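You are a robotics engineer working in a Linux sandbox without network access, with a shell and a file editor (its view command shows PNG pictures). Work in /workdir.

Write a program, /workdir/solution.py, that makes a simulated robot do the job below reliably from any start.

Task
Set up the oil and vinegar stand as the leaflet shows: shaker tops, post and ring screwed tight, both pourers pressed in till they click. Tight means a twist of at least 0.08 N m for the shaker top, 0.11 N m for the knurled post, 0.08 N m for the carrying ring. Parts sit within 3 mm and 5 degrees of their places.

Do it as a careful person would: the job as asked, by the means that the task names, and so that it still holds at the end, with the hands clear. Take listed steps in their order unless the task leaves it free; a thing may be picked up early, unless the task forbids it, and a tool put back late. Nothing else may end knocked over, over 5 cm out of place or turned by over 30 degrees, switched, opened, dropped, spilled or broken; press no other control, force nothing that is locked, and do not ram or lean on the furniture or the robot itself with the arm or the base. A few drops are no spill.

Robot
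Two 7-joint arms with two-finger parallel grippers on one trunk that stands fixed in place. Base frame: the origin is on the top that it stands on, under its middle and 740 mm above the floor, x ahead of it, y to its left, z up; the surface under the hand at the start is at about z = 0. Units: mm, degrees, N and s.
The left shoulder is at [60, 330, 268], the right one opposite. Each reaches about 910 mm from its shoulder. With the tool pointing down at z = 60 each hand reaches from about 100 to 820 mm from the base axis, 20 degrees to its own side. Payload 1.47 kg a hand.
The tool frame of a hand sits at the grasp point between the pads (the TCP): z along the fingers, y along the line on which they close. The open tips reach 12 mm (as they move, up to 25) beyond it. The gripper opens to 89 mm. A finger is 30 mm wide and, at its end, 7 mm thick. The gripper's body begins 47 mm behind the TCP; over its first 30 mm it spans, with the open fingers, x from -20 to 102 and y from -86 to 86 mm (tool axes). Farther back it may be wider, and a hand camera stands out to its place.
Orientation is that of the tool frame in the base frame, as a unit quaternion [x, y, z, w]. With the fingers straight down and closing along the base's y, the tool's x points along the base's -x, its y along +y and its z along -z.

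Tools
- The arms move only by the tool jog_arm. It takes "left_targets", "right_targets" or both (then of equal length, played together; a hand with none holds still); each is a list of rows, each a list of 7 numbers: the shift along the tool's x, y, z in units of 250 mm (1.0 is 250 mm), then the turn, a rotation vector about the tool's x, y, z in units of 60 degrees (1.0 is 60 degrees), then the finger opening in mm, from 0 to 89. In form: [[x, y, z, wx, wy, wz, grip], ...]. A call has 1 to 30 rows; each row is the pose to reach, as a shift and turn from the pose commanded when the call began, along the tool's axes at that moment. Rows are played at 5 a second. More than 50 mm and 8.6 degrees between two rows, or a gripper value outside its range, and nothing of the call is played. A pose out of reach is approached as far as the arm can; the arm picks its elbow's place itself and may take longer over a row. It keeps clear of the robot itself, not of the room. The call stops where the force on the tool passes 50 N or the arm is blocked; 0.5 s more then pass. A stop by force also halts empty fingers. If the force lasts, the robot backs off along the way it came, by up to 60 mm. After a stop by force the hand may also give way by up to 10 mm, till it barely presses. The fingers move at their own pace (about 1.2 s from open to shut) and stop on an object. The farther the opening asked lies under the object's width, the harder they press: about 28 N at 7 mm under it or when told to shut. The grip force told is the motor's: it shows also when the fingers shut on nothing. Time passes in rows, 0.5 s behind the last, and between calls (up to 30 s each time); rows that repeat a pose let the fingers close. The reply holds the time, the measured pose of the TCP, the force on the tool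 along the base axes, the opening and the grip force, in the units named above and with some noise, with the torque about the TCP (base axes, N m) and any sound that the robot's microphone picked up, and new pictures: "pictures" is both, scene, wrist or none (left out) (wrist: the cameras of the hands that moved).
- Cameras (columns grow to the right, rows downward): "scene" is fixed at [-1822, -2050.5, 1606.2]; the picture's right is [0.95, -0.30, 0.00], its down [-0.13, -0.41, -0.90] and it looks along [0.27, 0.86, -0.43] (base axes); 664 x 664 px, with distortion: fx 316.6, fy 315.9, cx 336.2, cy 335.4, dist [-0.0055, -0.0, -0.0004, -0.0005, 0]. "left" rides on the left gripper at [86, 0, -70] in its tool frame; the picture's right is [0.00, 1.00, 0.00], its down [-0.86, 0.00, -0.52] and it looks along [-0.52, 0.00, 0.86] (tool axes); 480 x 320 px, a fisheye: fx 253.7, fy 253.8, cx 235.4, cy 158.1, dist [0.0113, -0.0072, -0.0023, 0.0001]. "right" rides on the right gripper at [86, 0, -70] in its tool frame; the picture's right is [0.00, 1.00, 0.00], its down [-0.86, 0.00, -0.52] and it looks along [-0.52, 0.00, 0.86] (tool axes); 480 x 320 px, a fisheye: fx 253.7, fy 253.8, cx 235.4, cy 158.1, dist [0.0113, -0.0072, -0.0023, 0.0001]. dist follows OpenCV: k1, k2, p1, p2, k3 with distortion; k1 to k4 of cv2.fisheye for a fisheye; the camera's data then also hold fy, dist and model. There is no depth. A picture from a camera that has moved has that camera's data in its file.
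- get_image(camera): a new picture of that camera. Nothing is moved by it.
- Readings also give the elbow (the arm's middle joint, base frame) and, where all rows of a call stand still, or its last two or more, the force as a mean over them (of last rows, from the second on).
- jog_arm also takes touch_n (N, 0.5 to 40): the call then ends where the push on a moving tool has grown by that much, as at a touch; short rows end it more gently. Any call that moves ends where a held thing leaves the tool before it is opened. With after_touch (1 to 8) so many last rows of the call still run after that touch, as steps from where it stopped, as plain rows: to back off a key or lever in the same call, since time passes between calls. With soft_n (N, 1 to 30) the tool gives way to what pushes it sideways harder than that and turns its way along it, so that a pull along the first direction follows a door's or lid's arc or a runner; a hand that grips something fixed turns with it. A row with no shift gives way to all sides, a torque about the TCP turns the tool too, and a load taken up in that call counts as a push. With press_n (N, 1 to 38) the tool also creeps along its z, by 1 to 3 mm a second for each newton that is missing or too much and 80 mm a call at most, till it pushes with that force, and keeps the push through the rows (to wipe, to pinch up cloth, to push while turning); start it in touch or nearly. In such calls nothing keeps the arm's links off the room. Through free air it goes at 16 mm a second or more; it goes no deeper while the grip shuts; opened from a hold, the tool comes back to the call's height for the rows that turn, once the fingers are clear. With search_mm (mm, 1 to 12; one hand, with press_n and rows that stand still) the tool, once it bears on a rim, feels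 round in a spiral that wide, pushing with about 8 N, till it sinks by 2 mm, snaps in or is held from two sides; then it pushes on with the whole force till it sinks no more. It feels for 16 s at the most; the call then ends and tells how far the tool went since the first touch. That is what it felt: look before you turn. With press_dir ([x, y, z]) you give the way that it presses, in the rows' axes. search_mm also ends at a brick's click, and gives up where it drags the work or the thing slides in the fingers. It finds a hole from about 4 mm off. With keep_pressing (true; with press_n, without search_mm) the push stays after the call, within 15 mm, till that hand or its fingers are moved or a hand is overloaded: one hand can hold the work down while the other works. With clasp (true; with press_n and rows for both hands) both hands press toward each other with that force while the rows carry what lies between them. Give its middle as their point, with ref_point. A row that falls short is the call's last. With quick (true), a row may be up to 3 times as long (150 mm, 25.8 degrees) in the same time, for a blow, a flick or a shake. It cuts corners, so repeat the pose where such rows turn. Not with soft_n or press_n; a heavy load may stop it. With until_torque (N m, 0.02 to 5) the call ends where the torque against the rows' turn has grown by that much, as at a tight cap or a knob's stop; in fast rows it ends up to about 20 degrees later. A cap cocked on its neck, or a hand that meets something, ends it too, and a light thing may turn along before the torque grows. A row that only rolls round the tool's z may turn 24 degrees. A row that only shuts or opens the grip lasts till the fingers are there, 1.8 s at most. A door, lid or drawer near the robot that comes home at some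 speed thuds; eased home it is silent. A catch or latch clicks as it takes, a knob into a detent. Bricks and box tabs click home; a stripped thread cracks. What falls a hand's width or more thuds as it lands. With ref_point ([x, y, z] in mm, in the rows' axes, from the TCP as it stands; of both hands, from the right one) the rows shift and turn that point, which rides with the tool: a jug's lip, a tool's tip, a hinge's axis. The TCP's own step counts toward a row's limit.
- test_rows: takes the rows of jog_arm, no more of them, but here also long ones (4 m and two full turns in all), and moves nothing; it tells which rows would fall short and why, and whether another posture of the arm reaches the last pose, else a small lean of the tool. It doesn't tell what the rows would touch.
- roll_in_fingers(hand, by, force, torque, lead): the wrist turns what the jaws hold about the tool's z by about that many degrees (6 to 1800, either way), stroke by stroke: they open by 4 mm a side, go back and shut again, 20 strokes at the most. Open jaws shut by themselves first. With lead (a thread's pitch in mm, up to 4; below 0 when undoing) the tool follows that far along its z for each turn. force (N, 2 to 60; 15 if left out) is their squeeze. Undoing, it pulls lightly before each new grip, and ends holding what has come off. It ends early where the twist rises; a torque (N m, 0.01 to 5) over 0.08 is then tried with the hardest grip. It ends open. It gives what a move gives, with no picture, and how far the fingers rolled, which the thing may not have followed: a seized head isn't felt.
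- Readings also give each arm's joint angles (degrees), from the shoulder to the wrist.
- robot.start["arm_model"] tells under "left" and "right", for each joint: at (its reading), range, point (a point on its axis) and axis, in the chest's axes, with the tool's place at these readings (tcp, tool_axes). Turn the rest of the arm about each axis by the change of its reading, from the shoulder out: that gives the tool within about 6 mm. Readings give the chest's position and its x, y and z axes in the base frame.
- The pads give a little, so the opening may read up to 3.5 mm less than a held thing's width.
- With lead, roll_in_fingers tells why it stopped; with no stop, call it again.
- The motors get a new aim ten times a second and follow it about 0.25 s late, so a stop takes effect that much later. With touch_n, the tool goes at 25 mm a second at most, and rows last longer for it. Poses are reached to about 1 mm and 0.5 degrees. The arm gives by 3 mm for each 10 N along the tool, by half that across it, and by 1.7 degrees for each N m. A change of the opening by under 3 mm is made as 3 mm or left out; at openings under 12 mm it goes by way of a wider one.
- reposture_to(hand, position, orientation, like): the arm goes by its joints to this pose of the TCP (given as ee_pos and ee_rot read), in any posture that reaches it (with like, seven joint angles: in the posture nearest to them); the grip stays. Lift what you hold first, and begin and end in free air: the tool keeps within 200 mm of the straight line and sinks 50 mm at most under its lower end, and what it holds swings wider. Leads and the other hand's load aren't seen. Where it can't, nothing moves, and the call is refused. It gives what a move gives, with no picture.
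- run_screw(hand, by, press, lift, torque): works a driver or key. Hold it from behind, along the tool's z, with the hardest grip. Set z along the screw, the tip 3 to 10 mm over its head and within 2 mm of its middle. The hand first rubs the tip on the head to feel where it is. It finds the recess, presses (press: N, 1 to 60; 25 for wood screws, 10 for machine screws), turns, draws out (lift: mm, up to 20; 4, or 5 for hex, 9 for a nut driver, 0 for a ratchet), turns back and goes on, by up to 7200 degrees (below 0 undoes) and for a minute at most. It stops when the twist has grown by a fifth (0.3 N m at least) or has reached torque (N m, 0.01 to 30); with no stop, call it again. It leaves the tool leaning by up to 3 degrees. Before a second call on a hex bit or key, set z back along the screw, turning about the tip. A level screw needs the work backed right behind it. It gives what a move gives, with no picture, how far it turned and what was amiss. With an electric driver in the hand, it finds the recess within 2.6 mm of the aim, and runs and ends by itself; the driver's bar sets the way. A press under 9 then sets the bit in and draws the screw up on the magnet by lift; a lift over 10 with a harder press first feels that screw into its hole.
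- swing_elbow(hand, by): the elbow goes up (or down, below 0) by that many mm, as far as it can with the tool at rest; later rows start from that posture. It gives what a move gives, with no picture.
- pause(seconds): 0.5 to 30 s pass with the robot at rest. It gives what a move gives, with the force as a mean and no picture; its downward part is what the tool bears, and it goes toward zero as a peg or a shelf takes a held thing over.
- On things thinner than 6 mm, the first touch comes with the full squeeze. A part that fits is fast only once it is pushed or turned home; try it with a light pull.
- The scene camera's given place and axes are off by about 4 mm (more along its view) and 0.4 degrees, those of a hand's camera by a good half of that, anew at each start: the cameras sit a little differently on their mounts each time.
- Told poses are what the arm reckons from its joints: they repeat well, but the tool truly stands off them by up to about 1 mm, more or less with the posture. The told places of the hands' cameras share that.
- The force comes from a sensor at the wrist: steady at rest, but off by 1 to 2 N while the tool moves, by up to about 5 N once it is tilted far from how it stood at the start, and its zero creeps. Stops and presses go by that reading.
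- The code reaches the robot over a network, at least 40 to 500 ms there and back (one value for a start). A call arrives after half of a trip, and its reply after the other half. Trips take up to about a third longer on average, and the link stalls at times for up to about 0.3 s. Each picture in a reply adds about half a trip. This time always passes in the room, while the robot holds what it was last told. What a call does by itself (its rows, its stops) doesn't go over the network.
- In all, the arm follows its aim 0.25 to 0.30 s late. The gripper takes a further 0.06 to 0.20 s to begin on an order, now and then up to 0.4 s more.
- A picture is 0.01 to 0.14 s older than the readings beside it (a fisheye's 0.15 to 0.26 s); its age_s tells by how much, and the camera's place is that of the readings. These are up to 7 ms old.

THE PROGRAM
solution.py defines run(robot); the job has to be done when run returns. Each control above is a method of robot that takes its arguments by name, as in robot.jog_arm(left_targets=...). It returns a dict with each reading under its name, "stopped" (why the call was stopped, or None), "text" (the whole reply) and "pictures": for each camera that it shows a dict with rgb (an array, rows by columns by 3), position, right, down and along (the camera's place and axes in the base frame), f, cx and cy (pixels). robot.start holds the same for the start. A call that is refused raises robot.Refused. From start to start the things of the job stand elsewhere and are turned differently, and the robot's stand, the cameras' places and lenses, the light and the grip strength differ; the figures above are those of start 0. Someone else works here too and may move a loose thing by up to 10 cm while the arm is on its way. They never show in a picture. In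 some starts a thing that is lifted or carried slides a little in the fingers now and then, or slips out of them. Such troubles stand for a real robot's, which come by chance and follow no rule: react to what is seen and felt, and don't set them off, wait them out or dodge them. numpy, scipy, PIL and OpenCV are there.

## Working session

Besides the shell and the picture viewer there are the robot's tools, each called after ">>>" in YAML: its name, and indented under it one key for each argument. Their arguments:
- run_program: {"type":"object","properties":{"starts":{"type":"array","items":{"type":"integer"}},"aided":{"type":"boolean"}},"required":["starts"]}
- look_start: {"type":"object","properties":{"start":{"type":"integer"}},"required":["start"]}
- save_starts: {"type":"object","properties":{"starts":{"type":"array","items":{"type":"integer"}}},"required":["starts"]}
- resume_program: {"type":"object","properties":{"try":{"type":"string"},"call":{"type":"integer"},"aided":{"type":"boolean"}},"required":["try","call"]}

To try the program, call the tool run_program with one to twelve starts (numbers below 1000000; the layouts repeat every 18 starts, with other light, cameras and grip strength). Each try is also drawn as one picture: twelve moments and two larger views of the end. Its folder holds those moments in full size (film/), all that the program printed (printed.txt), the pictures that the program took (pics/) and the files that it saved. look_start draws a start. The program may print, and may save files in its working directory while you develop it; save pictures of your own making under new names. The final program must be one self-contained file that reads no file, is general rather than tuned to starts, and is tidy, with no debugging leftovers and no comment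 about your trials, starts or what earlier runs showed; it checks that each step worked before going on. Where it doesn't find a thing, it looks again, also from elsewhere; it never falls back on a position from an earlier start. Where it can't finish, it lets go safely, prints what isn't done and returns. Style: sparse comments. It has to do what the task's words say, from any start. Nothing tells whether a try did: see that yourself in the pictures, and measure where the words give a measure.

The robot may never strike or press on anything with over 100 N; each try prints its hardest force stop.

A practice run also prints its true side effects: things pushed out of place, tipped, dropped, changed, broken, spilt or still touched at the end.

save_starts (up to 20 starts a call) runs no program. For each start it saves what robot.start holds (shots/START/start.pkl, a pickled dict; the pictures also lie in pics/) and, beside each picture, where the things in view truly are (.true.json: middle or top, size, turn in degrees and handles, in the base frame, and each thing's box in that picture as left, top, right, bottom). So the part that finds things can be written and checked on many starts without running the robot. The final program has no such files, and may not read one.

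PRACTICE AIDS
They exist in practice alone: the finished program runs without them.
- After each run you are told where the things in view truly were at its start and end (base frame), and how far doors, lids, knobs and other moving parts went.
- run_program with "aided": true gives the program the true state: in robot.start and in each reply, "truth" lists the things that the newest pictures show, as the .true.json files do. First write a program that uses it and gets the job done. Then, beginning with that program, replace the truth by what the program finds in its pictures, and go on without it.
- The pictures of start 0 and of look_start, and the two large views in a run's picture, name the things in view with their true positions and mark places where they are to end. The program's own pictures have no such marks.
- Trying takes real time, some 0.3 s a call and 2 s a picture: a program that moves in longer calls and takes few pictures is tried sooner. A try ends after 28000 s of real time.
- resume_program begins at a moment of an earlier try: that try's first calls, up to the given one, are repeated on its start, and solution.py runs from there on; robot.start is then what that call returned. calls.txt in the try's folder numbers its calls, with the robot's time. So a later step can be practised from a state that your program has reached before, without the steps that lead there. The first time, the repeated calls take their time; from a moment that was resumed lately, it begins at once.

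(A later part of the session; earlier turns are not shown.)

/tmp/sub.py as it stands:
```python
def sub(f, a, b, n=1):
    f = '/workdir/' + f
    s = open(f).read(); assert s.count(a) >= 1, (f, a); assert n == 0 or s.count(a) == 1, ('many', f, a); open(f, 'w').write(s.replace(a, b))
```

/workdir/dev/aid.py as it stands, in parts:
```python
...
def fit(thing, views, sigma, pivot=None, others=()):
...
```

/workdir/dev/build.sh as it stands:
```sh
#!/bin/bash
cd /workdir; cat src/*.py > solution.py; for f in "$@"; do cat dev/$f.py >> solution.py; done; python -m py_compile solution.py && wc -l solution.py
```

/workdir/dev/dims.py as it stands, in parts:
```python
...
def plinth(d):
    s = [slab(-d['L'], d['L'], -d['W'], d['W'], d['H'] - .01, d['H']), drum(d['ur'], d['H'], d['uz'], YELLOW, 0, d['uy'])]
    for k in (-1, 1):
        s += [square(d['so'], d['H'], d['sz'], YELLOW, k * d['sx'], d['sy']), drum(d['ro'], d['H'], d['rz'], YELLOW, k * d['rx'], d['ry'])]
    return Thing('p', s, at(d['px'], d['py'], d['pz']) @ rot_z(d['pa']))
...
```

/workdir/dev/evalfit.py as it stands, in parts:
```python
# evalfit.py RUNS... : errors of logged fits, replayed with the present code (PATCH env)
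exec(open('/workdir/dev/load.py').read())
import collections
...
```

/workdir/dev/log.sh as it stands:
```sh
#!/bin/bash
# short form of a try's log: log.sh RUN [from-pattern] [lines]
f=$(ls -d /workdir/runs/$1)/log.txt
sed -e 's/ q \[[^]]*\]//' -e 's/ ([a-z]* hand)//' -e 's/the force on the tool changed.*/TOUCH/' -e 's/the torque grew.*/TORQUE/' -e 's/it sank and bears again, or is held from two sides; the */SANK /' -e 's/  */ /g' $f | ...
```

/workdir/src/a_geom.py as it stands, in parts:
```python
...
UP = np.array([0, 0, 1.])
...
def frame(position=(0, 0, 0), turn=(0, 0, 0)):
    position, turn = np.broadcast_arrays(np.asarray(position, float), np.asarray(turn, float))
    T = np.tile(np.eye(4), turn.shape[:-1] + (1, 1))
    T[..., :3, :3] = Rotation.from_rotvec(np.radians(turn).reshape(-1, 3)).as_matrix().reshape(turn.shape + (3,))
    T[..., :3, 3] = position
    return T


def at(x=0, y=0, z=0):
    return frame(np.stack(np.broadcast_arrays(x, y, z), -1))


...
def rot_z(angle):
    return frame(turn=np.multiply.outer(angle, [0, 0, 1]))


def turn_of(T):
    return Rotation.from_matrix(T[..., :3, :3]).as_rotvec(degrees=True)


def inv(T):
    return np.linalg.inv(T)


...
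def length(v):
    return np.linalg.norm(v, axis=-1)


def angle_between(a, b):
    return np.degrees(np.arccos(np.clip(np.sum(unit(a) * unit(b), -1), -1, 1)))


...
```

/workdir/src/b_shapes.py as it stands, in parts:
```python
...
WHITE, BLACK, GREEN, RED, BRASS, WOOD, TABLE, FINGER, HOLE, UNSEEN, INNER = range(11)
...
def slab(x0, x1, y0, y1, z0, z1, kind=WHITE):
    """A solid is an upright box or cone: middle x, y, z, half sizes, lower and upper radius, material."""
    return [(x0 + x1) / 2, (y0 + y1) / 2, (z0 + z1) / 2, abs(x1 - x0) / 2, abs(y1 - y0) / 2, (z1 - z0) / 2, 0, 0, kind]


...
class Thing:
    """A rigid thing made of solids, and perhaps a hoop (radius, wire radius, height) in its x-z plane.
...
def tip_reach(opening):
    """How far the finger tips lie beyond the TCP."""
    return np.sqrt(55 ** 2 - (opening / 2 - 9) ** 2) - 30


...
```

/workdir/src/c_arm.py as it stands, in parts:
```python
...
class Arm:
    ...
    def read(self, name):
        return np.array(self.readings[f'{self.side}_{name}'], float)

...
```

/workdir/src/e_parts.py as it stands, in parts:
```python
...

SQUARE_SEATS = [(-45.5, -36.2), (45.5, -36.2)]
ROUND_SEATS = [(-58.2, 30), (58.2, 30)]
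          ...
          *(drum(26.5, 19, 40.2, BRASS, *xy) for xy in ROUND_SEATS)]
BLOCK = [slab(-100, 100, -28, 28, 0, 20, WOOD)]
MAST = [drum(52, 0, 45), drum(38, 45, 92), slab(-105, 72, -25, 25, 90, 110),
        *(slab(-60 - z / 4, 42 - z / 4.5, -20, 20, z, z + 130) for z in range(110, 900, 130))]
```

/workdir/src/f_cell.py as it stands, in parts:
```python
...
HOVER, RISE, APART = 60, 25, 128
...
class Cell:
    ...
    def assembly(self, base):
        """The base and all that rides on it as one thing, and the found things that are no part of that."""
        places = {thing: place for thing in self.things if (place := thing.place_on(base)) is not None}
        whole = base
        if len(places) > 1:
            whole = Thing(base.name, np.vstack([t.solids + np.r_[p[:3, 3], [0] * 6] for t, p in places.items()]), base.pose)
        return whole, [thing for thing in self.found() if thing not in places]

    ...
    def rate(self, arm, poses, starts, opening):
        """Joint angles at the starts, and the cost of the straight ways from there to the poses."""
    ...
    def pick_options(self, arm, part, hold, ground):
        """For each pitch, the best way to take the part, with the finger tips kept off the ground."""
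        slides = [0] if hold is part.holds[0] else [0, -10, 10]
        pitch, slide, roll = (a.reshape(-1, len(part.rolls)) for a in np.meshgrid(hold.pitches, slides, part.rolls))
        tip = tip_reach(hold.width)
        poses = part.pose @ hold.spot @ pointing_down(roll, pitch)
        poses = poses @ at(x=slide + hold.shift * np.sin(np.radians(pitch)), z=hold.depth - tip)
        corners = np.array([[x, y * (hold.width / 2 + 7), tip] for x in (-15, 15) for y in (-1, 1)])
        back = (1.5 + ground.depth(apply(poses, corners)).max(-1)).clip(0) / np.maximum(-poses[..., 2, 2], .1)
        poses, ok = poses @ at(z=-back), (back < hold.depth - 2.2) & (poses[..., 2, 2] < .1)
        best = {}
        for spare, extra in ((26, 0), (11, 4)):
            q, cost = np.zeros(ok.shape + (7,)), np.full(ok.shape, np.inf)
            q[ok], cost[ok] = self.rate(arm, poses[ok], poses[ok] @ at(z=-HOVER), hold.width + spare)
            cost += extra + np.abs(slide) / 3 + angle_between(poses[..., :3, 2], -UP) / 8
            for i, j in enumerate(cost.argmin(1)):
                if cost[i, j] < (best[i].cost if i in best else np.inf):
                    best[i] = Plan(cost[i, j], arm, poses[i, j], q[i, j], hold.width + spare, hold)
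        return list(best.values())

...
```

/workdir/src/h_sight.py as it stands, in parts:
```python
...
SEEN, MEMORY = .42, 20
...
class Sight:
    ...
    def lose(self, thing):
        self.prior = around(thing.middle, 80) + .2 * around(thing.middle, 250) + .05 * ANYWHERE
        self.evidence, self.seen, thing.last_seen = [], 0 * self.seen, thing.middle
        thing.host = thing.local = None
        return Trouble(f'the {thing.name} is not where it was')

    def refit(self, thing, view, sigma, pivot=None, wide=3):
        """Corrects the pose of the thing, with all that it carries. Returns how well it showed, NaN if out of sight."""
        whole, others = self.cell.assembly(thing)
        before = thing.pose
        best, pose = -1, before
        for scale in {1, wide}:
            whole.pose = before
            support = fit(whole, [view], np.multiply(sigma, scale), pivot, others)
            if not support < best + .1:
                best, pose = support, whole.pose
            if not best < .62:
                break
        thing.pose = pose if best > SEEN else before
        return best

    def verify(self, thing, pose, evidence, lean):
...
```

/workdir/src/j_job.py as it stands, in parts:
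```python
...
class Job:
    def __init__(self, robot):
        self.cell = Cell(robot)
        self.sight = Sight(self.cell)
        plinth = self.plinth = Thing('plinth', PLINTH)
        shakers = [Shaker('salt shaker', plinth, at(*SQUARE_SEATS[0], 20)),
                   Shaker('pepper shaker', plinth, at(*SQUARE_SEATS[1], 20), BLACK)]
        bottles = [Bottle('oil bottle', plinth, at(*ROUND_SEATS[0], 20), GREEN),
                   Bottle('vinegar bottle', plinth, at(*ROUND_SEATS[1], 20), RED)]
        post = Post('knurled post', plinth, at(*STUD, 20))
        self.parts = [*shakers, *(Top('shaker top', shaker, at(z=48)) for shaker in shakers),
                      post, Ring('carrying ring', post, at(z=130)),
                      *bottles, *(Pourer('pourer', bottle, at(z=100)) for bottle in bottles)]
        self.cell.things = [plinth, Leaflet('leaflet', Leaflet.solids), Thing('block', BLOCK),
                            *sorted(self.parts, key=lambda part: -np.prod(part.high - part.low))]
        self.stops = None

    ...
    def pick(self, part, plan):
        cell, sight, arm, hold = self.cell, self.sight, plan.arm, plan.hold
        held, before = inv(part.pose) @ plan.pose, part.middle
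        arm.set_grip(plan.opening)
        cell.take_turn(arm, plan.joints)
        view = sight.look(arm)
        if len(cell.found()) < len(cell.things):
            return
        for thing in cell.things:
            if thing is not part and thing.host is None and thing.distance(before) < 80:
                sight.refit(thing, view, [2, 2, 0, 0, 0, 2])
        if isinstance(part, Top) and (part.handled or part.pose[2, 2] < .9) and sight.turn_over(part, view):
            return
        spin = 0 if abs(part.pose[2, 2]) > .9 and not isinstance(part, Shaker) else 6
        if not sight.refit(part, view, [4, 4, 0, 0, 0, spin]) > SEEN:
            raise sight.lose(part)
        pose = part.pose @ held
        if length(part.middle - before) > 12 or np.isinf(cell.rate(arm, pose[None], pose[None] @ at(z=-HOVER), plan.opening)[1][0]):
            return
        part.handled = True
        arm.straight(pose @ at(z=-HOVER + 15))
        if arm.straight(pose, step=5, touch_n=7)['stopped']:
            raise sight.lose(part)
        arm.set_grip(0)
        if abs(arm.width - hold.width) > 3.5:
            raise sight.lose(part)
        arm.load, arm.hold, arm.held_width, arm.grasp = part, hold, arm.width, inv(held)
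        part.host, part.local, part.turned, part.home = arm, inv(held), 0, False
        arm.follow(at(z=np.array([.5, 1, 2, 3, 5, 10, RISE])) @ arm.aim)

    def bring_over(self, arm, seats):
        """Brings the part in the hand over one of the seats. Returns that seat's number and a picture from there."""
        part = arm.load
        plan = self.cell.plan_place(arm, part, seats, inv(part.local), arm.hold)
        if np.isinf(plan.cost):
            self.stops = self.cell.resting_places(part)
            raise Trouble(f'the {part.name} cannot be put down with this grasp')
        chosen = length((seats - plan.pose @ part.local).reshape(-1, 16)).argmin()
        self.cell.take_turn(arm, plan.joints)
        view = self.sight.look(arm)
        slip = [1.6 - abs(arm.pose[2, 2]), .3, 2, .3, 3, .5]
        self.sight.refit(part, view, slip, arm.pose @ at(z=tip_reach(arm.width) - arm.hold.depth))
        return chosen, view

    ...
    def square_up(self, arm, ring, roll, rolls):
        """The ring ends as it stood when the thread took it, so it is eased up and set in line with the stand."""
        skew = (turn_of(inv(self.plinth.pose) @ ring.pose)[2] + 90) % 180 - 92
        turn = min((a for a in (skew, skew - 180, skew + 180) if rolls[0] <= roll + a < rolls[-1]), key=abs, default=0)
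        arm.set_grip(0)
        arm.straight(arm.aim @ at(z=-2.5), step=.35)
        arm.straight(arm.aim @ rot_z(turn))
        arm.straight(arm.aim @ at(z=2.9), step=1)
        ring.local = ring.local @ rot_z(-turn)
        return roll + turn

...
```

```bash
cd /workdir && grep -h "found block\|found salt\|found pepper\|found plinth" runs/03[1-3]_*/log.txt | cut -c1-150 | sort | head -70; for s in 4 13; do dev/log.sh 033_start$s "" 3000 | grep -n "ring" | cut -c1-170; done
```

```text
  found block 2 [0.6, 0.0, 0.0, 0.0] [ 458.  -235.3   10. ] 0.0 truth [410.0, -191.0, 10.0] -45.0 0 err [ 48.  -44.3   0. ]
  found block 2 [0.65] [ 448.3 -154.8   10. ] 0.0 truth [446.0, -155.0, 10.0] -45.0 0 err [2.3 0.2 0. ]
  found block 3 [0.82, 0.79, 0.0] [ 520.3 -216.2   10. ] 0.0 truth [519.0, -218.0, 10.0] -47.0 0 err [ 1.3  1.8 -0. ]
  found block 3 [0.93, 0.92, 0.0, 0.0] [ 444.7 -226.4   10. ] 0.0 truth [446.0, -226.0, 10.0] -45.0 0 err [-1.3 -0.4  0. ]
  found block 4 [0.94, 0.93, 0.0, 0.0] [ 552.2 -262.    10. ] 0.0 truth [552.0, -262.0, 10.0] -45.0 0 err [0.2 0.  0. ]
  found block 4 [0.96, 0.84, 0.0, 0.0] [ 531. -229.   10.] 0.0 truth [530.0, -229.0, 10.0] -54.0 0 err [ 1.  0. -0.]
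  found block [ 295.7 -320.4   10. ] truth [294.0, -319.0, 10.0] -86.0 0 err [ 1.7 -1.4  0. ]
  found block [ 412.1 -190.1   10. ] truth [410.0, -191.0, 10.0] -45.0 0 err [ 2.1  0.9 -0. ]
  found block [ 430.1 -203.5   10. ] truth [430.0, -204.0, 10.0] -54.0 0 err [ 0.1  0.5 -0. ]
  found block [ 444.8 -227.2   10. ] truth [446.0, -226.0, 10.0] -45.0 0 err [-1.2 -1.2  0. ]
  found block [ 451.4 -153.6   10. ] truth [446.0, -155.0, 10.0] -45.0 0 err [ 5.4  1.4 -0. ]
  found block [ 458.  -159.9   10. ] truth [457.0, -159.0, 10.0] -45.0 0 err [ 1.  -0.9 -0. ]
  found block [ 470.1 -277.3   10. ] truth [470.0, -278.0, 10.0] -44.0 0 err [ 0.1  0.7 -0. ]
  found block [ 521.6 -220.3   10. ] 
  found block [ 532.2 -230.1   10. ] truth [530.0, -229.0, 10.0] -54.0 0 err [ 2.2 -1.1  0. ]
  found block [ 552.7 -261.8   10. ] truth [552.0, -262.0, 10.0] -45.0 0 err [ 0.7  0.2 -0. ]
  found block [ 601.5 -233.1   10. ] truth [599.0, -235.0, 10.0] -29.0 0 err [2.5 1.9 0. ]
  found block [210.3 -98.7  10. ] truth [208.0, -101.0, 10.0] -172.0 0 err [ 2.3  2.3 -0. ]
  found pepper shaker 2 [0.68] [72.4 63.5 29. ] 0.0 truth [72.0, 63.0, 29.0] -20.0 0 err [ 0.4  0.5 -0. ]
  found pepper shaker 2 [0.8, 0.79, 0.79, 0.78] [199.6 109.1  29. ] 0.0 truth [199.0, 108.0, 29.0] -60.0 0 err [ 0.6  1.1 -0. ]
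  found pepper shaker 2 [0.86, 0.84, 0.54, 0.52] [247.5  86.9  28.9] 0.0 truth [248.0, 88.0, 29.0] 19.0 0 err [-0.5 -1.1 -0.1]
  found pepper shaker 2 [0.9, 0.75, 0.7, 0.67] [142.6 210.7  29. ] 0.0 truth [142.0, 210.0, 29.0] 162.0 0 err [ 0.6  0.7 -0. ]
  found pepper shaker 2 [0.91, 0.85] [198.2 254.6  28.9] 0.0 truth [196.0, 253.0, 29.0] 16.0 0 err [ 2.2  1.6 -0.1]
  found pepper shaker 3 [0.64, 0.61, 0.6, 0.6] [ 265.  -250.    28.9] 0.0 truth [263.0, -248.0, 29.0] -161.0 0 err [ 2.  -2.  -0.1]
  found pepper shaker [ 173.7 -160.6   28.5] truth [171.0, -161.0, 29.0] 33.0 0 err [ 2.7  0.4 -0.5]
  found pepper shaker [ 175.6 -161.2   28.5] truth [171.0, -161.0, 29.0] 32.0 0 err [ 4.6 -0.2 -0.5]
  found pepper shaker [ 263.4 -248.    28.5] truth [263.0, -248.0, 29.0] -161.0 0 err [ 0.4  0.  -0.5]
  found pepper shaker [141.  207.8  28.5] truth [142.0, 210.0, 29.0] 162.0 0 err [-1.  -2.2 -0.5]
  found pepper shaker [141.9 207.3  28.5] truth [142.0, 210.0, 29.0] 162.0 0 err [-0.1 -2.7 -0.5]
  found pepper shaker [142.  208.9  28.5] truth [142.0, 210.0, 29.0] 162.0 0 err [-0.  -1.1 -0.5]
  found pepper shaker [142.1 209.3  28.5] truth [142.0, 210.0, 29.0] 162.0 0 err [ 0.1 -0.7 -0.5]
  found pepper shaker [142.3 208.8  28.5] truth [142.0, 210.0, 29.0] 162.0 0 err [ 0.3 -1.2 -0.5]
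  found pepper shaker [142.3 210.   28.5] truth [142.0, 210.0, 29.0] 162.0 0 err [ 0.3  0.  -0.5]
  found pepper shaker [143.  209.4  28.5] truth [142.0, 210.0, 29.0] 162.0 0 err [ 1.  -0.6 -0.5]
  found pepper shaker [143.6 211.3  28.5] truth [142.0, 210.0, 29.0] 162.0 0 err [ 1.6  1.3 -0.5]
  found pepper shaker [185.5 149.6  28.5] truth [184.0, 147.0, 29.0] -42.0 0 err [ 1.5  2.6 -0.5]
  found pepper shaker [197.6 254.6  28.5] truth [196.0, 253.0, 29.0] 16.0 0 err [ 1.6  1.6 -0.5]
  found pepper shaker [200.2 109.6  28.5] truth [199.0, 108.0, 29.0] -60.0 0 err [ 1.2  1.6 -0.5]
  found pepper shaker [228.3 134.9  28.5] truth [227.0, 134.0, 29.0] 38.0 0 err [ 1.3  0.9 -0.5]
  found pepper shaker [248.4  87.2  28.5] truth [248.0, 88.0, 29.0] 19.0 0 err [ 0.4 -0.8 -0.5]
  found pepper shaker [264.1 -98.   42.6] truth [171.0, -161.0, 29.0] 33.0 0 err [93.1 63.  13.6]
  found pepper shaker [277.8 123.3  28.5] truth [277.0, 121.0, 29.0] 132.0 0 err [ 0.8  2.3 -0.5]
  found pepper shaker [379.4 174.8  28.5] truth [378.0, 174.0, 29.0] -9.0 0 err [ 1.4  0.8 -0.5]
  found pepper shaker [59.9 65.1 17. ] truth [72.0, 63.0, 29.0] -20.0 0 err [-12.1   2.1 -12. ]
  found pepper shaker [681.4  39.2  28.5] truth [680.0, 37.0, 29.0] -21.0 0 err [ 1.4  2.2 -0.5]
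  found pepper shaker [74.4 63.3 28.5] truth [72.0, 63.0, 29.0] -20.0 0 err [ 2.4  0.3 -0.5]
  found pepper shaker [756.6  68.9  28.5] truth [757.0, 67.0, 29.0] -20.0 0 err [-0.4  1.9 -0.5]
  found pepper shaker [91.4 63.5 28.5] truth [72.0, 63.0, 29.0] -20.0 0 err [19.4  0.5 -0.5]
  found plinth 2 [0.77] [ 250.7 -103.3   20.1] 0.0 truth [251.0, -102.0, 20.0] -45.0 0 err [-0.3 -1.3  0.1]
  found plinth 2 [0.78] [250.9 -34.   20.1] 0.0 
  found plinth 2 [0.88, 0.0] [ 322.8 -103.1   20.1] 0.0 truth [322.0, -102.0, 20.0] -45.0 0 err [ 0.8 -1.1  0.1]
  found plinth 2 [0.93] [ 356.6 -139.    20.1] 0.0 truth [357.0, -138.0, 20.0] -45.0 0 err [-0.4 -1.   0.1]
  found plinth 2 [0.95] [ 322.6 -100.4   20.1] 0.0 
  found plinth 2 [0.96, 0.96] [216.1 -66.6  20.1] 0.0 
  found plinth [ 251.4 -102.7   20.1] truth [251.0, -102.0, 20.0] -45.0 0 err [ 0.4 -0.7  0.1]
  found plinth [ 322.8 -102.6   20.1] truth [322.0, -102.0, 20.0] -45.0 0 err [ 0.8 -0.6  0.1]
  found plinth [ 322.9 -101.5   20.1] 
  found plinth [ 357.1 -138.5   20.1] truth [357.0, -138.0, 20.0] -45.0 0 err [ 0.1 -0.5  0.1]
  found plinth [ 359.  -137.    20.1] truth [357.0, -138.0, 20.0] -45.0 0 err [2.  1.  0.1]
  found plinth [216.7 -65.8  20.1] 
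  found plinth [250.9 -32.2  20.1] 
  found plinth [251.  -30.4  20.1] 
  found plinth [251.9 -32.6  20.1] truth [251.0, -32.0, 20.0] -45.0 0 err [ 0.9 -0.6  0.1]
  found plinth [306.4 -50.6  20.1] 
  found plinth [323.1 -99.5  20.1] 
  found plinth [451.7  -3.9  20.1] truth [450.0, -5.0, 20.0] -180.0 0 err [1.7 1.1 0.1]
  found salt shaker 2 [0.52, 0.0, 0.0, 0.0] [  70.5 -112.8   28.9] 0.0 truth [71.0, -115.0, 29.0] -7.0 0 err [-0.5  2.2 -0.1]
  found salt shaker 2 [0.62, 0.0, 0.0, 0.0] [ 267.9 -312.6   28.9] 0.0 truth [267.0, -314.0, 29.0] -101.0 0 err [ 0.9  1.4 -0.1]
  found salt shaker 2 [0.63] [286.   72.2  29. ] 0.0 truth [285.0, 72.0, 29.0] -176.0 0 err [ 1.   0.2 -0. ]
  found salt shaker 2 [0.68, 0.0, 0.0] [ 125.  -179.1   29. ] 0.0 truth [126.0, -180.0, 29.0] -56.0 0 err [-1.   0.9 -0. ]
27: found carrying ring 3 [0.84, 0.83, 0.81] [377.7 -10.8 6.7] 98.0 truth [378.0, -11.0, 7.0] 94.0 98 err [-0.3 0.2 -0.3]
49:VIEW 6 bring_over left cpu 9
73:VIEW 9 bring_over left cpu 10
97:VIEW 12 bring_over left cpu 12
141:VIEW 17 bring_over left cpu 14
186:VIEW 22 bring_over left cpu 17
233: fit carrying ring 0.79 moved [-0.8 -0. 0. ] [-0. -0. -1.3] truth [378.0, -11.0, 7.0] 94.0 98 err [-1. -0.4 -0.3]
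242:VIEW 27 bring_over right cpu 19
243: fit carrying ring 0.84 moved [-0.4 0.5 0.1] [-0. -0.5 -0. ] truth [259.0, -95.0, 214.0] -104.0 0 err [-1.5 0.9 -0.7]
249: dab carrying ring h -0.6 fit -0.5
254: fit carrying ring 0.9 moved [-0.2 0. 0.2] [-0.1 -0. 0.6] truth [260.0, -93.0, 183.0] -104.0 0 err [-1.7 -0.3 -0.9]
260: fit carrying ring 0.74 moved [ 0.4 -0.1 0. ] [0. 0. 0.8] truth [260.0, -93.0, 183.0] -104.0 0 err [-0.3 -1.2 -1.3]
293: fit carrying ring 0.68 moved [-0.1 -0.1 -0.4] [ 0.2 -0.1 0.5] truth [260.0, -93.0, 179.0] -60.0 0 err [-0.5 -1.1 -1.5]
294:screwed carrying ring 1097.2123344659854
305:VIEW 32 bring_over right cpu 22
327:VIEW 35 bring_over right cpu 25
352:VIEW 38 bring_over right cpu 27
398:VIEW 43 bring_over right cpu 30
447: fit carrying ring 0.82 moved [ 0.6 -0.2 0.1] [ 0. 0. -0.] truth [260.0, -93.0, 179.0] -60.0 0 err [-1.5 0.5 -1.2]
28: found carrying ring 3 [0.83, 0.82, 0.82, 0.81] [305.5 17.8 6.7] 98.0 truth [305.0, 17.0, 7.0] -70.0 98 err [ 0.5 0.8 -0.3]
79:VIEW 10 bring_over left cpu 11
102:VIEW 13 bring_over left cpu 12
126:VIEW 16 bring_over left cpu 14
171:VIEW 21 bring_over left cpu 16
216:VIEW 26 bring_over left cpu 19
264: fit carrying ring 0.92 moved [-0.2 -1.4 0. ] [ 0. -0. -1.7] truth [305.0, 17.0, 7.0] -70.0 98 err [ 0.1 0.2 -0.3]
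272:VIEW 31 bring_over right cpu 22
273: fit carrying ring 0.82 moved [-0. 0.1 0.5] [-0.3 -0.3 0. ] truth [225.0, -59.0, 214.0] -105.0 0 err [-0.8 0.5 -0.9]
279: dab carrying ring h -0.8 fit -0.3
284: fit carrying ring 0.83 moved [-0.1 -0.1 -0.2] [-0.2 0.1 0.2] truth [224.0, -59.0, 183.0] -105.0 0 err [-0.8 1. -1.1]
290: fit carrying ring 0.85 moved [-0. -0.5 0. ] [ 0. 0. -0.2] truth [224.0, -59.0, 183.0] -105.0 0 err [-0. 0.6 -1.2]
323: fit carrying ring 0.71 moved [-0.1 0.1 0.2] [ 0.2 -0.4 0.1] truth [224.0, -59.0, 179.0] -60.0 0 err [ 0. -0.1 -1.1]
324:screwed carrying ring 1097.1749215272598
335:VIEW 36 bring_over right cpu 25
376:VIEW 39 bring_over left cpu 31
405:VIEW 42 bring_over right cpu 33
474:VIEW 50 bring_over right cpu 39
495:VIEW 52 bring_over right cpu 39
540: fit carrying ring 0.73 moved [-0.1 -0. 0.1] [0. 0. 0.] truth [224.0, -59.0, 179.0] -60.0 0 err [-0.1 1.2 -1. ]
```

```bash
cd /workdir && dev/log.sh 033_start4 "VIEW 27" 56 | cut -c1-150; sed -n 260,292p runs/033_start4/log.txt | grep -o "q \[[^]]*\]" | head -12 | tr '\n' ' '; for r in runs/03[0-3]_*; do echo $r $(grep "fit carrying ring" $r/log.txt | grep -o "[0-9.]*\] [-0-9.]* 0 err" | awk '{print $1 $2}' | tail -4 | tr '\n' ' ') $(grep "screwed carr" $r/log.txt | cut -c23-28); done
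```

```text
VIEW 27 bring_over right cpu 19
 fit carrying ring 0.84 moved [-0.4 0.5 0.1] [-0. -0.5 -0. ] truth [259.0, -95.0, 214.0] -104.0 0 err [-1.5 0.9 -0.7]
 fit plinth 0.79 moved [ 0.7 1.7 -0. ] [0. 0. 0.7] truth [251.0, -102.0, 20.0] -45.0 0 err [-0.6 0.3 59.7]
 fit knurled post 0.78 moved [ 0. -0. -0.] [ 0. 0. -0.] truth [260.0, -93.0, 90.0] -73.0 0 err [-1.4 0. -0.3]
 316 r jog2 [277.8 -98.3 200.4] w 40.8 F [ 0.5 0.4 -0.7] Tz 0.07 
 317 r jog2 {'touch_n': 7} [277.9 -98. 193.1] w 40.8 F [ 0.5 0.4 -0.8] Tz 0.07 
 320 r jog13 {'touch_n': 5} [277.4 -97.9 181.5] w 40.8 F [ 0.2 0.2 -0.1] Tz 0.09 row 11: TOUCH
 dab carrying ring h -0.6 fit -0.5
 321 r jog1 [277.4 -97.9 181.5] w 50.8 F [ 0.4 0.5 -0.3] Tz 0.08 
 322 r jog3 [ 335.3 -111.5 173. ] w 50.8 F [ 0.2 0.5 -0.2] Tz 0.07 
VIEW 28 check_seated right cpu 20
 fit plinth 0.83 moved [-0.2 -0.3 -0.1] [ 0. 0. -0.5] truth [251.0, -102.0, 20.0] -45.0 0 err [-0.9 0. 65.9]
 fit carrying ring 0.9 moved [-0.2 0. 0.2] [-0.1 -0. 0.6] truth [260.0, -93.0, 183.0] -104.0 0 err [-1.7 -0.3 -0.9]
 325 r jog1 [ 335.1 -111.5 172.8] w 55.6 F [ 0.2 0.4 -0.1] Tz 0.06 
 328 r rep [ 298.3 -109. 263.6] w 55.6 F [-0.3 0.6 0.1] Tz 0.05 
 329 r rep [258.3 -93.4 271.3] w 55.6 F [-0.1 0. -0.1] Tz 0.00 
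VIEW 29 reach_down right cpu 20
 fit plinth 0.8 moved [ 0.7 -0.6 -0.2] [ 0. 0. -0.8] truth [251.0, -102.0, 20.0] -45.0 0 err [-0.1 -0.6 65.8]
 fit carrying ring 0.74 moved [ 0.4 -0.1 0. ] [0. 0. 0.8] truth [260.0, -93.0, 183.0] -104.0 0 err [-0.3 -1.2 -1.3]
 332 r jog1 [259.2 -94.2 255.3] w 55.6 F [-0.4 0.1 0.1] Tz 0.00 
 334 r jog9 {'touch_n': 7} [259.8 -93.9 210.1] w 55.6 F [-0.1 0.2 -0.1] Tz 0.00 
 336 r jog1 [259.6 -94. 210.5] w 6.8 F [-0.5 0.6 0.2] Tz -0.01 
 338 r jog8 [259.7 -93.8 213.2] w 6.8 F [ 0. 0.1 -0.4] Tz -0.02 
 342 r jog13 [259.6 -94. 213. ] w 6.8 F [-0.1 0.4 -0.2] Tz 0.00 
 343 r jog3 [259.6 -93.8 210.4] w 6.8 F [0.1 0.5 0.1] Tz -0.01 
 344 r jog1 [259.6 -93.8 210.4] w 6.8 F [0.1 0.5 0.1] Tz -0.01 
 347 r jog12 {'until_torque': 0.2} [260. -93.5 209.9] w 6.8 F [-2.8 2.4 0.8] Tz 0.00 
 348 r jog1 [260.4 -94.2 209.9] w 56.4 F [0. 0.1 0.4] Tz -0.02 
 351 r jog9 [260.2 -94.1 209.7] w 56.4 F [0. 0.3 0.2] Tz -0.01 
 353 r jog1 [259.7 -93.8 209.4] w 6.8 F [-2. 1.4 0.1] Tz 0.00 
 355 r jog9 {'until_torque': 0.2} [259.6 -93.6 208.9] w 6.8 F [-0.7 1.2 0.1] Tz 0.02 
 357 r jog1 [259.8 -93.9 208.8] w 55.6 F [0.2 0.2 0.1] Tz 0.00 
 359 r jog9 [259.4 -94. 209.2] w 55.6 F [-0.1 0.3 0.1] Tz 0.00 
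 361 r jog1 [259.3 -94. 209.2] w 6.8 F [-0.2 0.2 0.1] Tz 0.00 
 364 r jog9 {'until_torque': 0.2} [259.8 -93.5 208.6] w 6.8 F [-0.6 1.3 0.5] Tz 0.01 
 365 r jog1 [259.9 -93.6 208.6] w 56.0 F [0. 0.3 0.1] Tz -0.01 
 368 r jog9 [259.6 -93.8 207.9] w 56.0 F [0. 0.3 0. ] Tz -0.01 
 369 r jog1 [259.5 -93.9 208. ] w 6.8 F [-0.4 0.4 -0.1] Tz 0.01 
 372 r jog9 {'until_torque': 0.2} [259.8 -93.4 207.4] w 6.8 F [-0.6 0.4 0. ] Tz 0.02 
 374 r jog1 [259.9 -93.5 207.4] w 56.0 F [-0.1 0.2 0.2] Tz 0.00 
 376 r jog9 [259.8 -94.2 207.6] w 56.0 F [-0.1 0.4 0.2] Tz -0.01 
 378 r jog1 [259.6 -94. 207.5] w 6.8 F [-1.5 1. 0. ] Tz -0.01 
 380 r jog9 {'until_torque': 0.2} [259.6 -93.3 207. ] w 6.8 F [0. 0.1 0.1] Tz 0.01 
 382 r jog1 [258.8 -94.1 206.9] w 55.6 F [-0.2 0.1 0. ] Tz 0.00 
 384 r jog9 [259.3 -94.1 206.7] w 55.6 F [-0.2 0.4 0. ] Tz 0.00 
 386 r jog1 [259.3 -94.1 206.9] w 6.8 F [-0.1 0.4 0. ] Tz 0.01 
 393 r jog26 {'until_torque': 0.2} [259.2 -93.5 206.5] w 6.8 F [-0.3 0.6 0.2] Tz 0.12 row 24: TORQUE
 394 r jog1 [259.2 -93.5 206.4] w 55.6 F [0. 0.2 0. ] Tz 0.00 
 396 r jog3 [259.4 -94.4 266.4] w 55.6 F [-0.1 0.3 0.2] Tz 0.00 
VIEW 30 check_seated right cpu 21
 fit plinth 0.79 moved [ 0.3 0.3 -0.1] [ 0. 0. -0.4] truth [251.0, -102.0, 20.0] -45.0 0 err [ 0.1 -0.3 63.9]
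 fit carrying ring 0.68 moved [-0.1 -0.1 -0.4] [ 0.2 -0.1 0.5] truth [260.0, -93.0, 179.0] -60.0 0 err [-0.5 -1.1 -1.5]
screwed carrying ring 1097.2123344659854
 399 r jog1 [259.4 -94.1 266. ] w 47.6 F [-0.2 0.3 0.2] Tz 0.00 
 401 r rep [311.7 46.4 235.6] w 47.6 F [-0.2 0.4 0. ] Tz -0.03 
 403 r rep [249. 220.9 181.2] w 47.6 F [-0.1 0.2 0. ] Tz -0.02 
q [ 49 -33   1 142   0  71 -27] q [ 49 -31   1 148   0  63 -27] q [ 49 -31   1 148   0  63 -27] q [ 49 -31   1 148   0  63 -27] q [ 60 -32  -9 148  -6  63 -82] q [ 60 -32  -9 148  -6  63 -82] q [ 60 -32  -9 148  -6  63 -82] q [  8 -39  36 148  24  68 144] q [  8 -39  37 148  24  68 144] q [ 46 -31   4 148   2  63 -16] q [ 46 -31   4 148   2  63 -16] q [  9 -39  36 148  24  67 144] runs/030_start0 208.0]-45.0 183.0]-45.0 183.0]-45.0 179.0]-87.0 1080.0
runs/030_start1
runs/030_start2
runs/030_start3 183.0]-134.0 183.0]-134.0 183.0]94.0 179.0]98.0 0 1076.2
runs/031_start0
runs/032_start1
runs/032_start10 212.0]-45.0 183.0]-46.0 183.0]-46.0 179.0]-89.0 1081.7
runs/032_start11
runs/032_start12
runs/032_start13 183.0]-104.0 183.0]-104.0 179.0]-65.0 1102.6
runs/032_start2 183.0]1.0 183.0]1.0 179.0]-16.0 1098.5
runs/032_start4
runs/032_start5 183.0]-134.0 183.0]-134.0 179.0]136.0 1080.9
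runs/032_start6 183.0]-119.0 183.0]-119.0 179.0]-60.0 1097.5
runs/032_start7 183.0]-105.0
runs/032_start8 183.0]-13.0 183.0]-13.0 179.0]-46.0 1084.1
runs/032_start9
runs/033_start1 183.0]-1.0 183.0]-1.0 179.0]-48.0 179.0]-48.0 1085.1
runs/033_start11 183.0]60.0 183.0]60.0 179.0]-45.0 179.0]-45.0 1082.4
runs/033_start12 183.0]-150.0 183.0]-150.0 179.0]137.0 179.0]137.0 1080.1
runs/033_start13 183.0]-105.0 183.0]-105.0 179.0]-60.0 179.0]-60.0 1097.1
runs/033_start4 183.0]-104.0 183.0]-104.0 179.0]-60.0 179.0]-60.0 1097.2
runs/033_start9 183.0]14.0 183.0]14.0 179.0]-47.0 179.0]-47.0 1084.4grep: runs/031_start0/log.txt: No such file or directory
grep: runs/031_start0/log.txt: No such file or directory
```

```bash
cd /workdir && cat > /tmp/e.py <<'EOF'
exec(open('/tmp/sub.py').read())
sub('src/h_sight.py', '''    def refit(self, thing, view, sigma, pivot=None, wide=3):
        """Corrects the pose of the thing, with all that it carries. Returns how well it showed, NaN if out of sight."""
        whole, others = self.cell.assembly(thing)
        before = thing.pose
        best, pose = -1, before
        for scale in {1, wide}:
            whole.pose = before
            support = fit(whole, [view], np.multiply(sigma, scale), pivot, others)
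            if not support < best + .1:
                best, pose = support, whole.pose
            if not best < .62:
                break
        thing.pose = pose if best > SEEN else before
        return best
''', '''    def refit(self, thing, view, sigma, pivot=None, restarts=(at(),), wider=None):
        """Corrects the pose of the thing, with all that it carries; if it shows poorly, also from the restarts (moves
        in the base frame) with a wider sigma. Returns how well it showed, NaN if it is out of sight."""
        whole, others = self.cell.assembly(thing)
        before, (enough, gain) = thing.pose, (.72, .04) if len(restarts) > 1 else (.62, .1)
        best, pose = fit(whole, [view], sigma, pivot, others), whole.pose
        for move in restarts if best < enough else ():
            whole.pose = move @ before
            support = fit(whole, [view], wider or np.multiply(sigma, 3), None if pivot is None else move @ pivot, others)
            if support > best + gain:
                best, pose, gain = support, whole.pose, 0
        thing.pose = pose if best > SEEN else before
        return best
''')
sub('src/j_job.py', 'wide=1', 'restarts=()', 0)
sub('src/j_job.py', '''        slip = [1.6 - abs(arm.pose[2, 2]), .3, 2, .3, 3, .5]
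        self.sight.refit(part, view, slip, arm.pose @ at(z=tip_reach(arm.width) - arm.hold.depth))
''', '''        pads, sideways = arm.pose @ at(z=tip_reach(arm.width) - arm.hold.depth), np.cross(arm.pose[:3, 1], UP)
        slides = [frame(aside * sideways - down * UP) for aside in (-8, 0, 8) for down in (3, 11)]
        self.sight.refit(part, view, [1.6 - abs(arm.pose[2, 2]), .3, 2, .3, 3, .5], pads, slides, [5, .3, 5, .3, 6, .5])
''')
sub('src/j_job.py', '''        spin = 0 if abs(part.pose[2, 2]) > .9 and not isinstance(part, Shaker) else 6
        if not sight.refit(part, view, [4, 4, 0, 0, 0, spin]) > SEEN:
            raise sight.lose(part)
        pose = part.pose @ held
        if length(part.middle - before) > 12 or np.isinf(cell.rate(arm, pose[None], pose[None] @ at(z=-HOVER), plan.opening)[1][0]):
            return
''', '''        upright, cornered = abs(part.pose[2, 2]) > .9, isinstance(part, Shaker)
        restarts = frame(before) @ rot_z([0, 30, -30] if upright and cornered else [0]) @ frame(-before)
        if not sight.refit(part, view, [4, 4, 0, 0, 0, 6 * (cornered or not upright)], restarts=restarts) > SEEN:
            raise sight.lose(part)
        pose = part.pose @ held
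        if length(part.middle - before) > 12 or length(turn_of(inv(plan.pose) @ pose)) > 15:
            return
        if np.isinf(cell.rate(arm, pose[None], pose[None] @ at(z=-HOVER), plan.opening)[1][0]):
            return
''')
sub('src/j_job.py', '''        """The ring ends as it stood when the thread took it, so it is eased up and set in line with the stand."""
        skew = (turn_of(inv(self.plinth.pose) @ ring.pose)[2] + 90) % 180 - 92
        turn = min((a for a in (skew, skew - 180, skew + 180) if rolls[0] <= roll + a < rolls[-1]), key=abs, default=0)
''', '''        """The ring ends as it stood when the thread took it, after 15 degrees of a forward turn.
        So it is eased up and set in line with the stand."""
        skews = (turn_of(inv(self.plinth.pose) @ ring.pose)[2] + 90) % 180 + np.array([-272, -92, 88])
        turn = min((a for a in skews - 15 * (skews < 15) if rolls[0] <= roll + a < rolls[-1]), key=abs, default=0)
''')
sub('src/j_job.py', "Thing('block', BLOCK)", "Block('block', Block.solids)")
sub('src/e_parts.py', "BLOCK = [slab(-100, 100, -28, 28, 0, 20, WOOD)]\n", "")
sub('src/e_parts.py', "SQUARE_SEATS = [", '''class Block(Thing):
    solids, sharpness = [slab(-100, 100, -28, 28, 0, 20, WOOD)], .7


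SQUARE_SEATS = [''')
sub('dev/load.py', "('block', BLOCK)", "('block', Block.solids)")
sub('src/f_cell.py', "            cost += extra + np.abs(slide) / 3 + angle_between(poses[..., :3, 2], -UP) / 8\n", "            cost += extra + last_resort + np.abs(slide) / 3 + angle_between(poses[..., :3, 2], -UP) / 8\n")
sub('src/f_cell.py', "        slides = [0] if hold is part.holds[0] else [0, -10, 10]\n", "        slides, last_resort = [0] if hold is part.holds[0] else [0, -10, 10], 8 * (hold.width > 50)\n")
EOF
python /tmp/e.py && dev/log.sh 033_start13 "" 3000 | sed -n '14,78p' | cut -c1-170; cat dev/evalfit.py
```

```text
 found block 2 [0.6, 0.0, 0.0, 0.0] [ 458. -235.3 10. ] 0.0 truth [410.0, -191.0, 10.0] -45.0 0 err [ 48. -44.3 0. ]
BAD FIND block [0.6, 0.0, 0.0, 0.0] [ 458. -235.3 10. ] truth [410.0, -191.0, 10.0] -45.0 0 err [ 48. -44.3 0. ]
 found oil bottle 2 [0.66, 0.64, 0.62, 0.6] [262.3 123.6 58. ] 0.0 truth [262.0, 123.0, 58.0] 99.0 0 err [0.3 0.6 0. ]
 found vinegar bottle 2 [0.86, 0.86, 0.86, 0.84] [-19.7 135.2 58. ] 0.0 truth [-20.0, 135.0, 58.0] 20.0 0 err [ 0.3 0.2 -0. ]
 found salt shaker 2 [0.52, 0.0, 0.0, 0.0] [ 70.5 -112.8 28.9] 0.0 truth [71.0, -115.0, 29.0] -7.0 0 err [-0.5 2.2 -0.1]
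 found pepper shaker 2 [0.9, 0.75, 0.7, 0.67] [142.6 210.7 29. ] 0.0 truth [142.0, 210.0, 29.0] 162.0 0 err [ 0.6 0.7 -0. ]
 20 r jog1 [ 290.1 -330.3 401.3] w 88.7 F [0.7 0. 0.1] Tz -0.01 
 21 l rep [418.8 266.8 486.8] w 88.7 F [-0.2 0. -0.1] Tz 0.00 
 24 r rep [ 479.7 -186.8 431.7] w 88.7 F [0.6 0. 0.2] Tz 0.00 
 26 r rep [567.4 66.5 323.3] w 88.7 F [ 0.9 0.2 -0.1] Tz 0.00 
 cal 0.61 [-1.7 -1.5 -1.9]
VIEW 3 search right cpu 4
 found leaflet 3 [0.79, 0.0, 0.0] [471.1 181.1 102.5] 30.0 truth [459.0, 169.0, 133.0] -48.0 0 err [-3.2 -1.3 0. ]
 found knurled post 3 [0.81, 0.8, 0.8, 0.79] [ 368.3 -147.3 74.8] 0.0 truth [368.0, -148.0, 75.0] -45.0 0 err [ 0.3 0.7 -0.2]
 found carrying ring 3 [0.83, 0.82, 0.82, 0.81] [305.5 17.8 6.7] 98.0 truth [305.0, 17.0, 7.0] -70.0 98 err [ 0.5 0.8 -0.3]
 30 r rep [467. -63.3 252.9] w 88.7 F [-0.1 0.1 -0.1] Tz 0.01 
 cal 0.62 [-1.7 -1.5 -1.9]
VIEW 4 search right cpu 5
 fit block 0.48 moved [-1.4 0.2 0. ] [ 0. 0. -1.3] truth [410.0, -191.0, 10.0] -45.0 0 err [ 46.6 -44.2 0. ]
 fit block 0.65 moved [-12.9 11.6 0. ] [ 0. 0. -1.3] truth [410.0, -191.0, 10.0] -45.0 0 err [ 35.1 -32.7 0. ]
 34 r rep [ 557.6 -294.5 295.6] w 88.7 F [ 0.4 -0.3 0. ] Tz -0.01 
 cal 0.62 [-1.7 -1.5 -1.9]
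VIEW 5 search right cpu 6
 found pourer 5 [0.81, 0.81, 0.0] [ 527. -224. 11.] 90.0 truth [526.0, -223.0, 11.0] -51.0 90 err [ 1. -1. 0.]
 found pourer 5 [0.94, 0.0] [ 497.1 -317.4 11. ] 90.0 truth [497.0, -317.0, 11.0] -149.0 90 err [ 0.1 -0.4 0. ]
 found shaker top 5 [0.91, 0.88, 0.0, 0.0] [442.5 -90.3 8.4] 0.0 truth [442.0, -91.0, 9.0] 167.0 0 err [ 0.5 0.7 -0.6]
 found shaker top 5 [0.91, 0.89, 0.0, 0.0] [ 251.5 -259.2 8.4] 0.0 truth [250.0, -260.0, 9.0] 142.0 0 err [ 1.5 0.8 -0.6]
 39 l jog1 [418.4 266.6 486.6] w 59.8 F [ 0. 0. -0.2] Tz -0.01 
 40 r rep [ 481.5 -467.9 400.7] w 88.7 F [ 0.6 -0.2 0.1] Tz 0.00 
 43 r rep [ 339.4 -564. 486.8] w 88.7 F [0.5 0. 0.1] Tz 0.00 
 45 l rep [390.8 91. 292.1] w 59.8 F [ 0.1 0.2 -0.3] Tz 0.00 
 47 l rep [225.5 20.5 102.1] w 59.8 F [ 0.1 0.2 -0.1] Tz 0.00 
 48 l rep [ 70.6 -112. 112.3] w 59.8 F [ 0.5 0.2 -0.2] Tz 0.00 
VIEW 6 pick left cpu 8
 fit plinth 0.95 moved [0.2 0.1 0. ] [ 0. 0. -0.1] truth [216.0, -67.0, 20.0] -45.0 0 err [0.3 0.5 0.1]
 fit salt shaker 0.55 moved [ 0.4 -1.4 0. ] [ 0. 0. -10.] truth [71.0, -115.0, 29.0] -7.0 0 err [-0.1 0.8 -0.1]
 fit salt shaker 0.56 moved [ 0.5 -1.4 0. ] [0. 0. 9.7] truth [71.0, -115.0, 29.0] -7.0 0 err [ 0. 0.7 -0.1]
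 52 l jog3 [ 70.6 -114.7 97.1] w 59.8 F [0.1 0.2 0.1] Tz 0.00 
 55 l jog9 {'touch_n': 7} [ 70.6 -114.7 52.6] w 59.8 F [ 0.1 0.2 -0.2] Tz 0.00 
 57 l jog1 [ 70.7 -114.6 52.7] w 47.3 F [0.2 0.5 0. ] Tz 0.01 
lose salt shaker in pick [ 70.9 -114.2 28.9] truth [71.0, -115.0, 29.0] -7.0 0 err [-0.1 0.8 -0.1]
the salt shaker is not where it was
 60 l jog1 [ 70.7 -114.6 52.7] w 59.2 F [ 0. 0.2 -0.3] Tz 0.01 
 61 l jog2 [ 70.4 -113.4 93.3] w 59.2 F [ 0.1 0.2 -0.3] Tz 0.00 
 64 l jog1 [ 71.3 -114.5 92.8] w 88.7 F [ 0. 0.1 -0.4] Tz -0.01 
 66 l rep [168.9 -55. 159.2] w 88.7 F [ 0.2 0.2 -0.2] Tz 0.00 
 67 l rep [192.6 -74.7 347.1] w 88.7 F [-0.1 0.3 -0.3] Tz 0.00 
 cal 0.62 [ 7.7 0.9 -6. ]
VIEW 7 search left cpu 9
 72 l rep [ 197.7 -102.9 270.4] w 88.7 F [ 0. 0.6 -0.4] Tz 0.00 
 cal 0.62 [ 7.7 0.9 -6. ]
VIEW 8 search left cpu 9
refound salt shaker 2 [0.8, 0.8, 0.79, 0.79] [ 70.9 -114.3 28.9] 0.0 truth [71.0, -115.0, 29.0] -7.0 0 err [-0.1 0.7 -0.1]
 76 l jog1 [ 197.6 -102.8 270.4] w 59.8 F [ 0. 0.4 -0.2] Tz 0.00 
 77 l rep [ 184.2 -123.5 165.5] w 59.8 F [-0.1 0.6 -0.4] Tz 0.02 
 78 l rep [ 71.2 -114.2 112.8] w 59.8 F [ 0. 0.4 -0.2] Tz 0.00 
VIEW 9 pick left cpu 10
 fit plinth 0.81 moved [-0.9 -1.6 0. ] [ 0. 0. -0.] truth [216.0, -67.0, 20.0] -45.0 0 err [-0.6 -1.1 0.1]
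 fit salt shaker 0.85 moved [ 0.5 -0.3 0. ] [ 0. 0. -0.8] truth [71.0, -115.0, 29.0] -7.0 0 err [ 0.4 0.3 -0.1]
 81 l jog1 [ 71.9 -114.4 97.5] w 59.8 F [ 0.1 0.4 -0.2] Tz 0.00 
 83 l jog9 {'touch_n': 7} [ 71.6 -115.1 52.2] w 59.8 F [-0.1 0.6 -0.2] Tz 0.00 
 85 l jog1 [ 71.6 -115.3 52.5] w 34.0 F [-0.2 0.6 0. ] Tz 0.00 
 87 l jog7 [ 71. -114.4 77.2] w 34.0 F [-0.2 0.3 -1.3] Tz 0.00 
 88 l rep [ 71.3 -114.3 117.4] w 34.0 F [-0.1 0.3 -1.2] Tz -0.01 
 90 l rep [157.7 -60.9 113.8] w 34.0 F [-0.1 0.2 -1.1] Tz 0.00 
# evalfit.py RUNS... : errors of logged fits, replayed with the present code (PATCH env)
exec(open('/workdir/dev/load.py').read())
import collections
def rebuild(f):
    t = make(f['name'])
    if f['name'] == 'plinth' or len(f['solids']) > len(t.solids) + 1: return None
    return t
def all_cases(runs):
    for r in runs:
        for d in sorted(glob.glob(f'/workdir/runs/{r}*')):
            if not os.path.exists(d + '/fits.pkl'): continue
            seen = set(); cache = {}
            for f in pickle.load(open(d + '/fits.pkl', 'rb')):
                if (f['view'], f['name']) in seen: continue
                seen.add((f['view'], f['name']))
                if f['view'] not in cache: cache = {f['view']: load_view(f"{d}/v{f['view']:03d}.pkl")}
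                v = cache[f['view']]; oth = []
                for n, P in f['others']: o = make(n); o.pose = P; oth.append(o)
                th = make(f['name']); th.pose = f['before']
                if f['name'] == 'plinth':
                    names = [(n, P) for n, P, h in v.d['things'] if h not in (None, 'left', 'right') and P is not None]
                    P0 = v.d['things'][0][1]
                    th = Thing('plinth', np.vstack([th.solids] + [make(n).solids + np.r_[(inv(P0) @ P)[:3, 3], [0] * 6] for n, P in names]), f['before'])
                ts = [t for t in v.truth if th.name in t['name']]
                if ts: yield d[-11:], f, v, th, oth, min(ts, key=lambda t: length(t['centre'] - th.middle))
def sig(f, th): return f['sigma']
if __name__ == '__main__':
    if os.environ.get('PATCH'): exec(open(os.environ['PATCH']).read())
    S = collections.defaultdict(list); rng = np.random.default_rng(1); t0 = time.time(); seen = collections.Counter()
    for d, f, v, th, oth, t in all_cases(sys.argv[1:]):
        key = th.name.replace('shaker top', 'top').replace('knurled ', '').replace('carrying ', '').replace('vinegar ', '').replace('oil ', '').split()[0] + ' ' + ('held' if f['held'] else v.d['why'][:5])
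        if 'leaflet' in key or os.environ.get('ONLY', '') not in key: continue
        seen[d, key] += 1
        off = lambda: th.middle - t['centre'] if th.name != 'plinth' else th.pose[:3, 3] - [*t['centre'][:2], 0]
        if length(off()) > 6 or seen[d, key] > 2 or abs(t['tilt'] - angle_between(th.pose[:3, 2], UP)) > 12: continue
        u = fit(th, [v], sig(f, th), f['pivot'], oth); e = v.d['tcp'][:3, :3].T @ off(); tl = abs(t['tilt'] - angle_between(th.pose[:3, 2], UP))
        a = rng.uniform(0, 6.3); th.pose = at(*(rng.uniform(25, 70) * np.array([np.cos(a), np.sin(a), 0]))) @ f['before']
        w = fit(th, [v], f['sigma'], None, oth) if not f['held'] else 0
        S[key].append([u, length(e), w, *e, tl])
    for k in sorted(S):
        a = np.array(S[k])
        if len(a) > 3: print(f'{k:14s} n {len(a):2d} support min {np.nanmin(a[:,0]):.2f} mean {np.nanmean(a[:,0]):.2f} | absent mean {np.nanmean(a[:,2]):.2f} max {np.nanmax(a[:,2]):.2f} | err mean {a[:,1].mean():.2f} max {a[:,1].max():.1f} bias', np.round(a[:, 3:6].mean(0), 1), 'tilt %.1f %.1f' % (a[:, 6].mean(), a[:, 6].max()))
    a = np.vstack(list(S.values())); print('all', np.nanmean(a, 0), time.time() - t0)
```

```bash
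cd /workdir && dev/build.sh aid
```

```text
1717 solution.py
```

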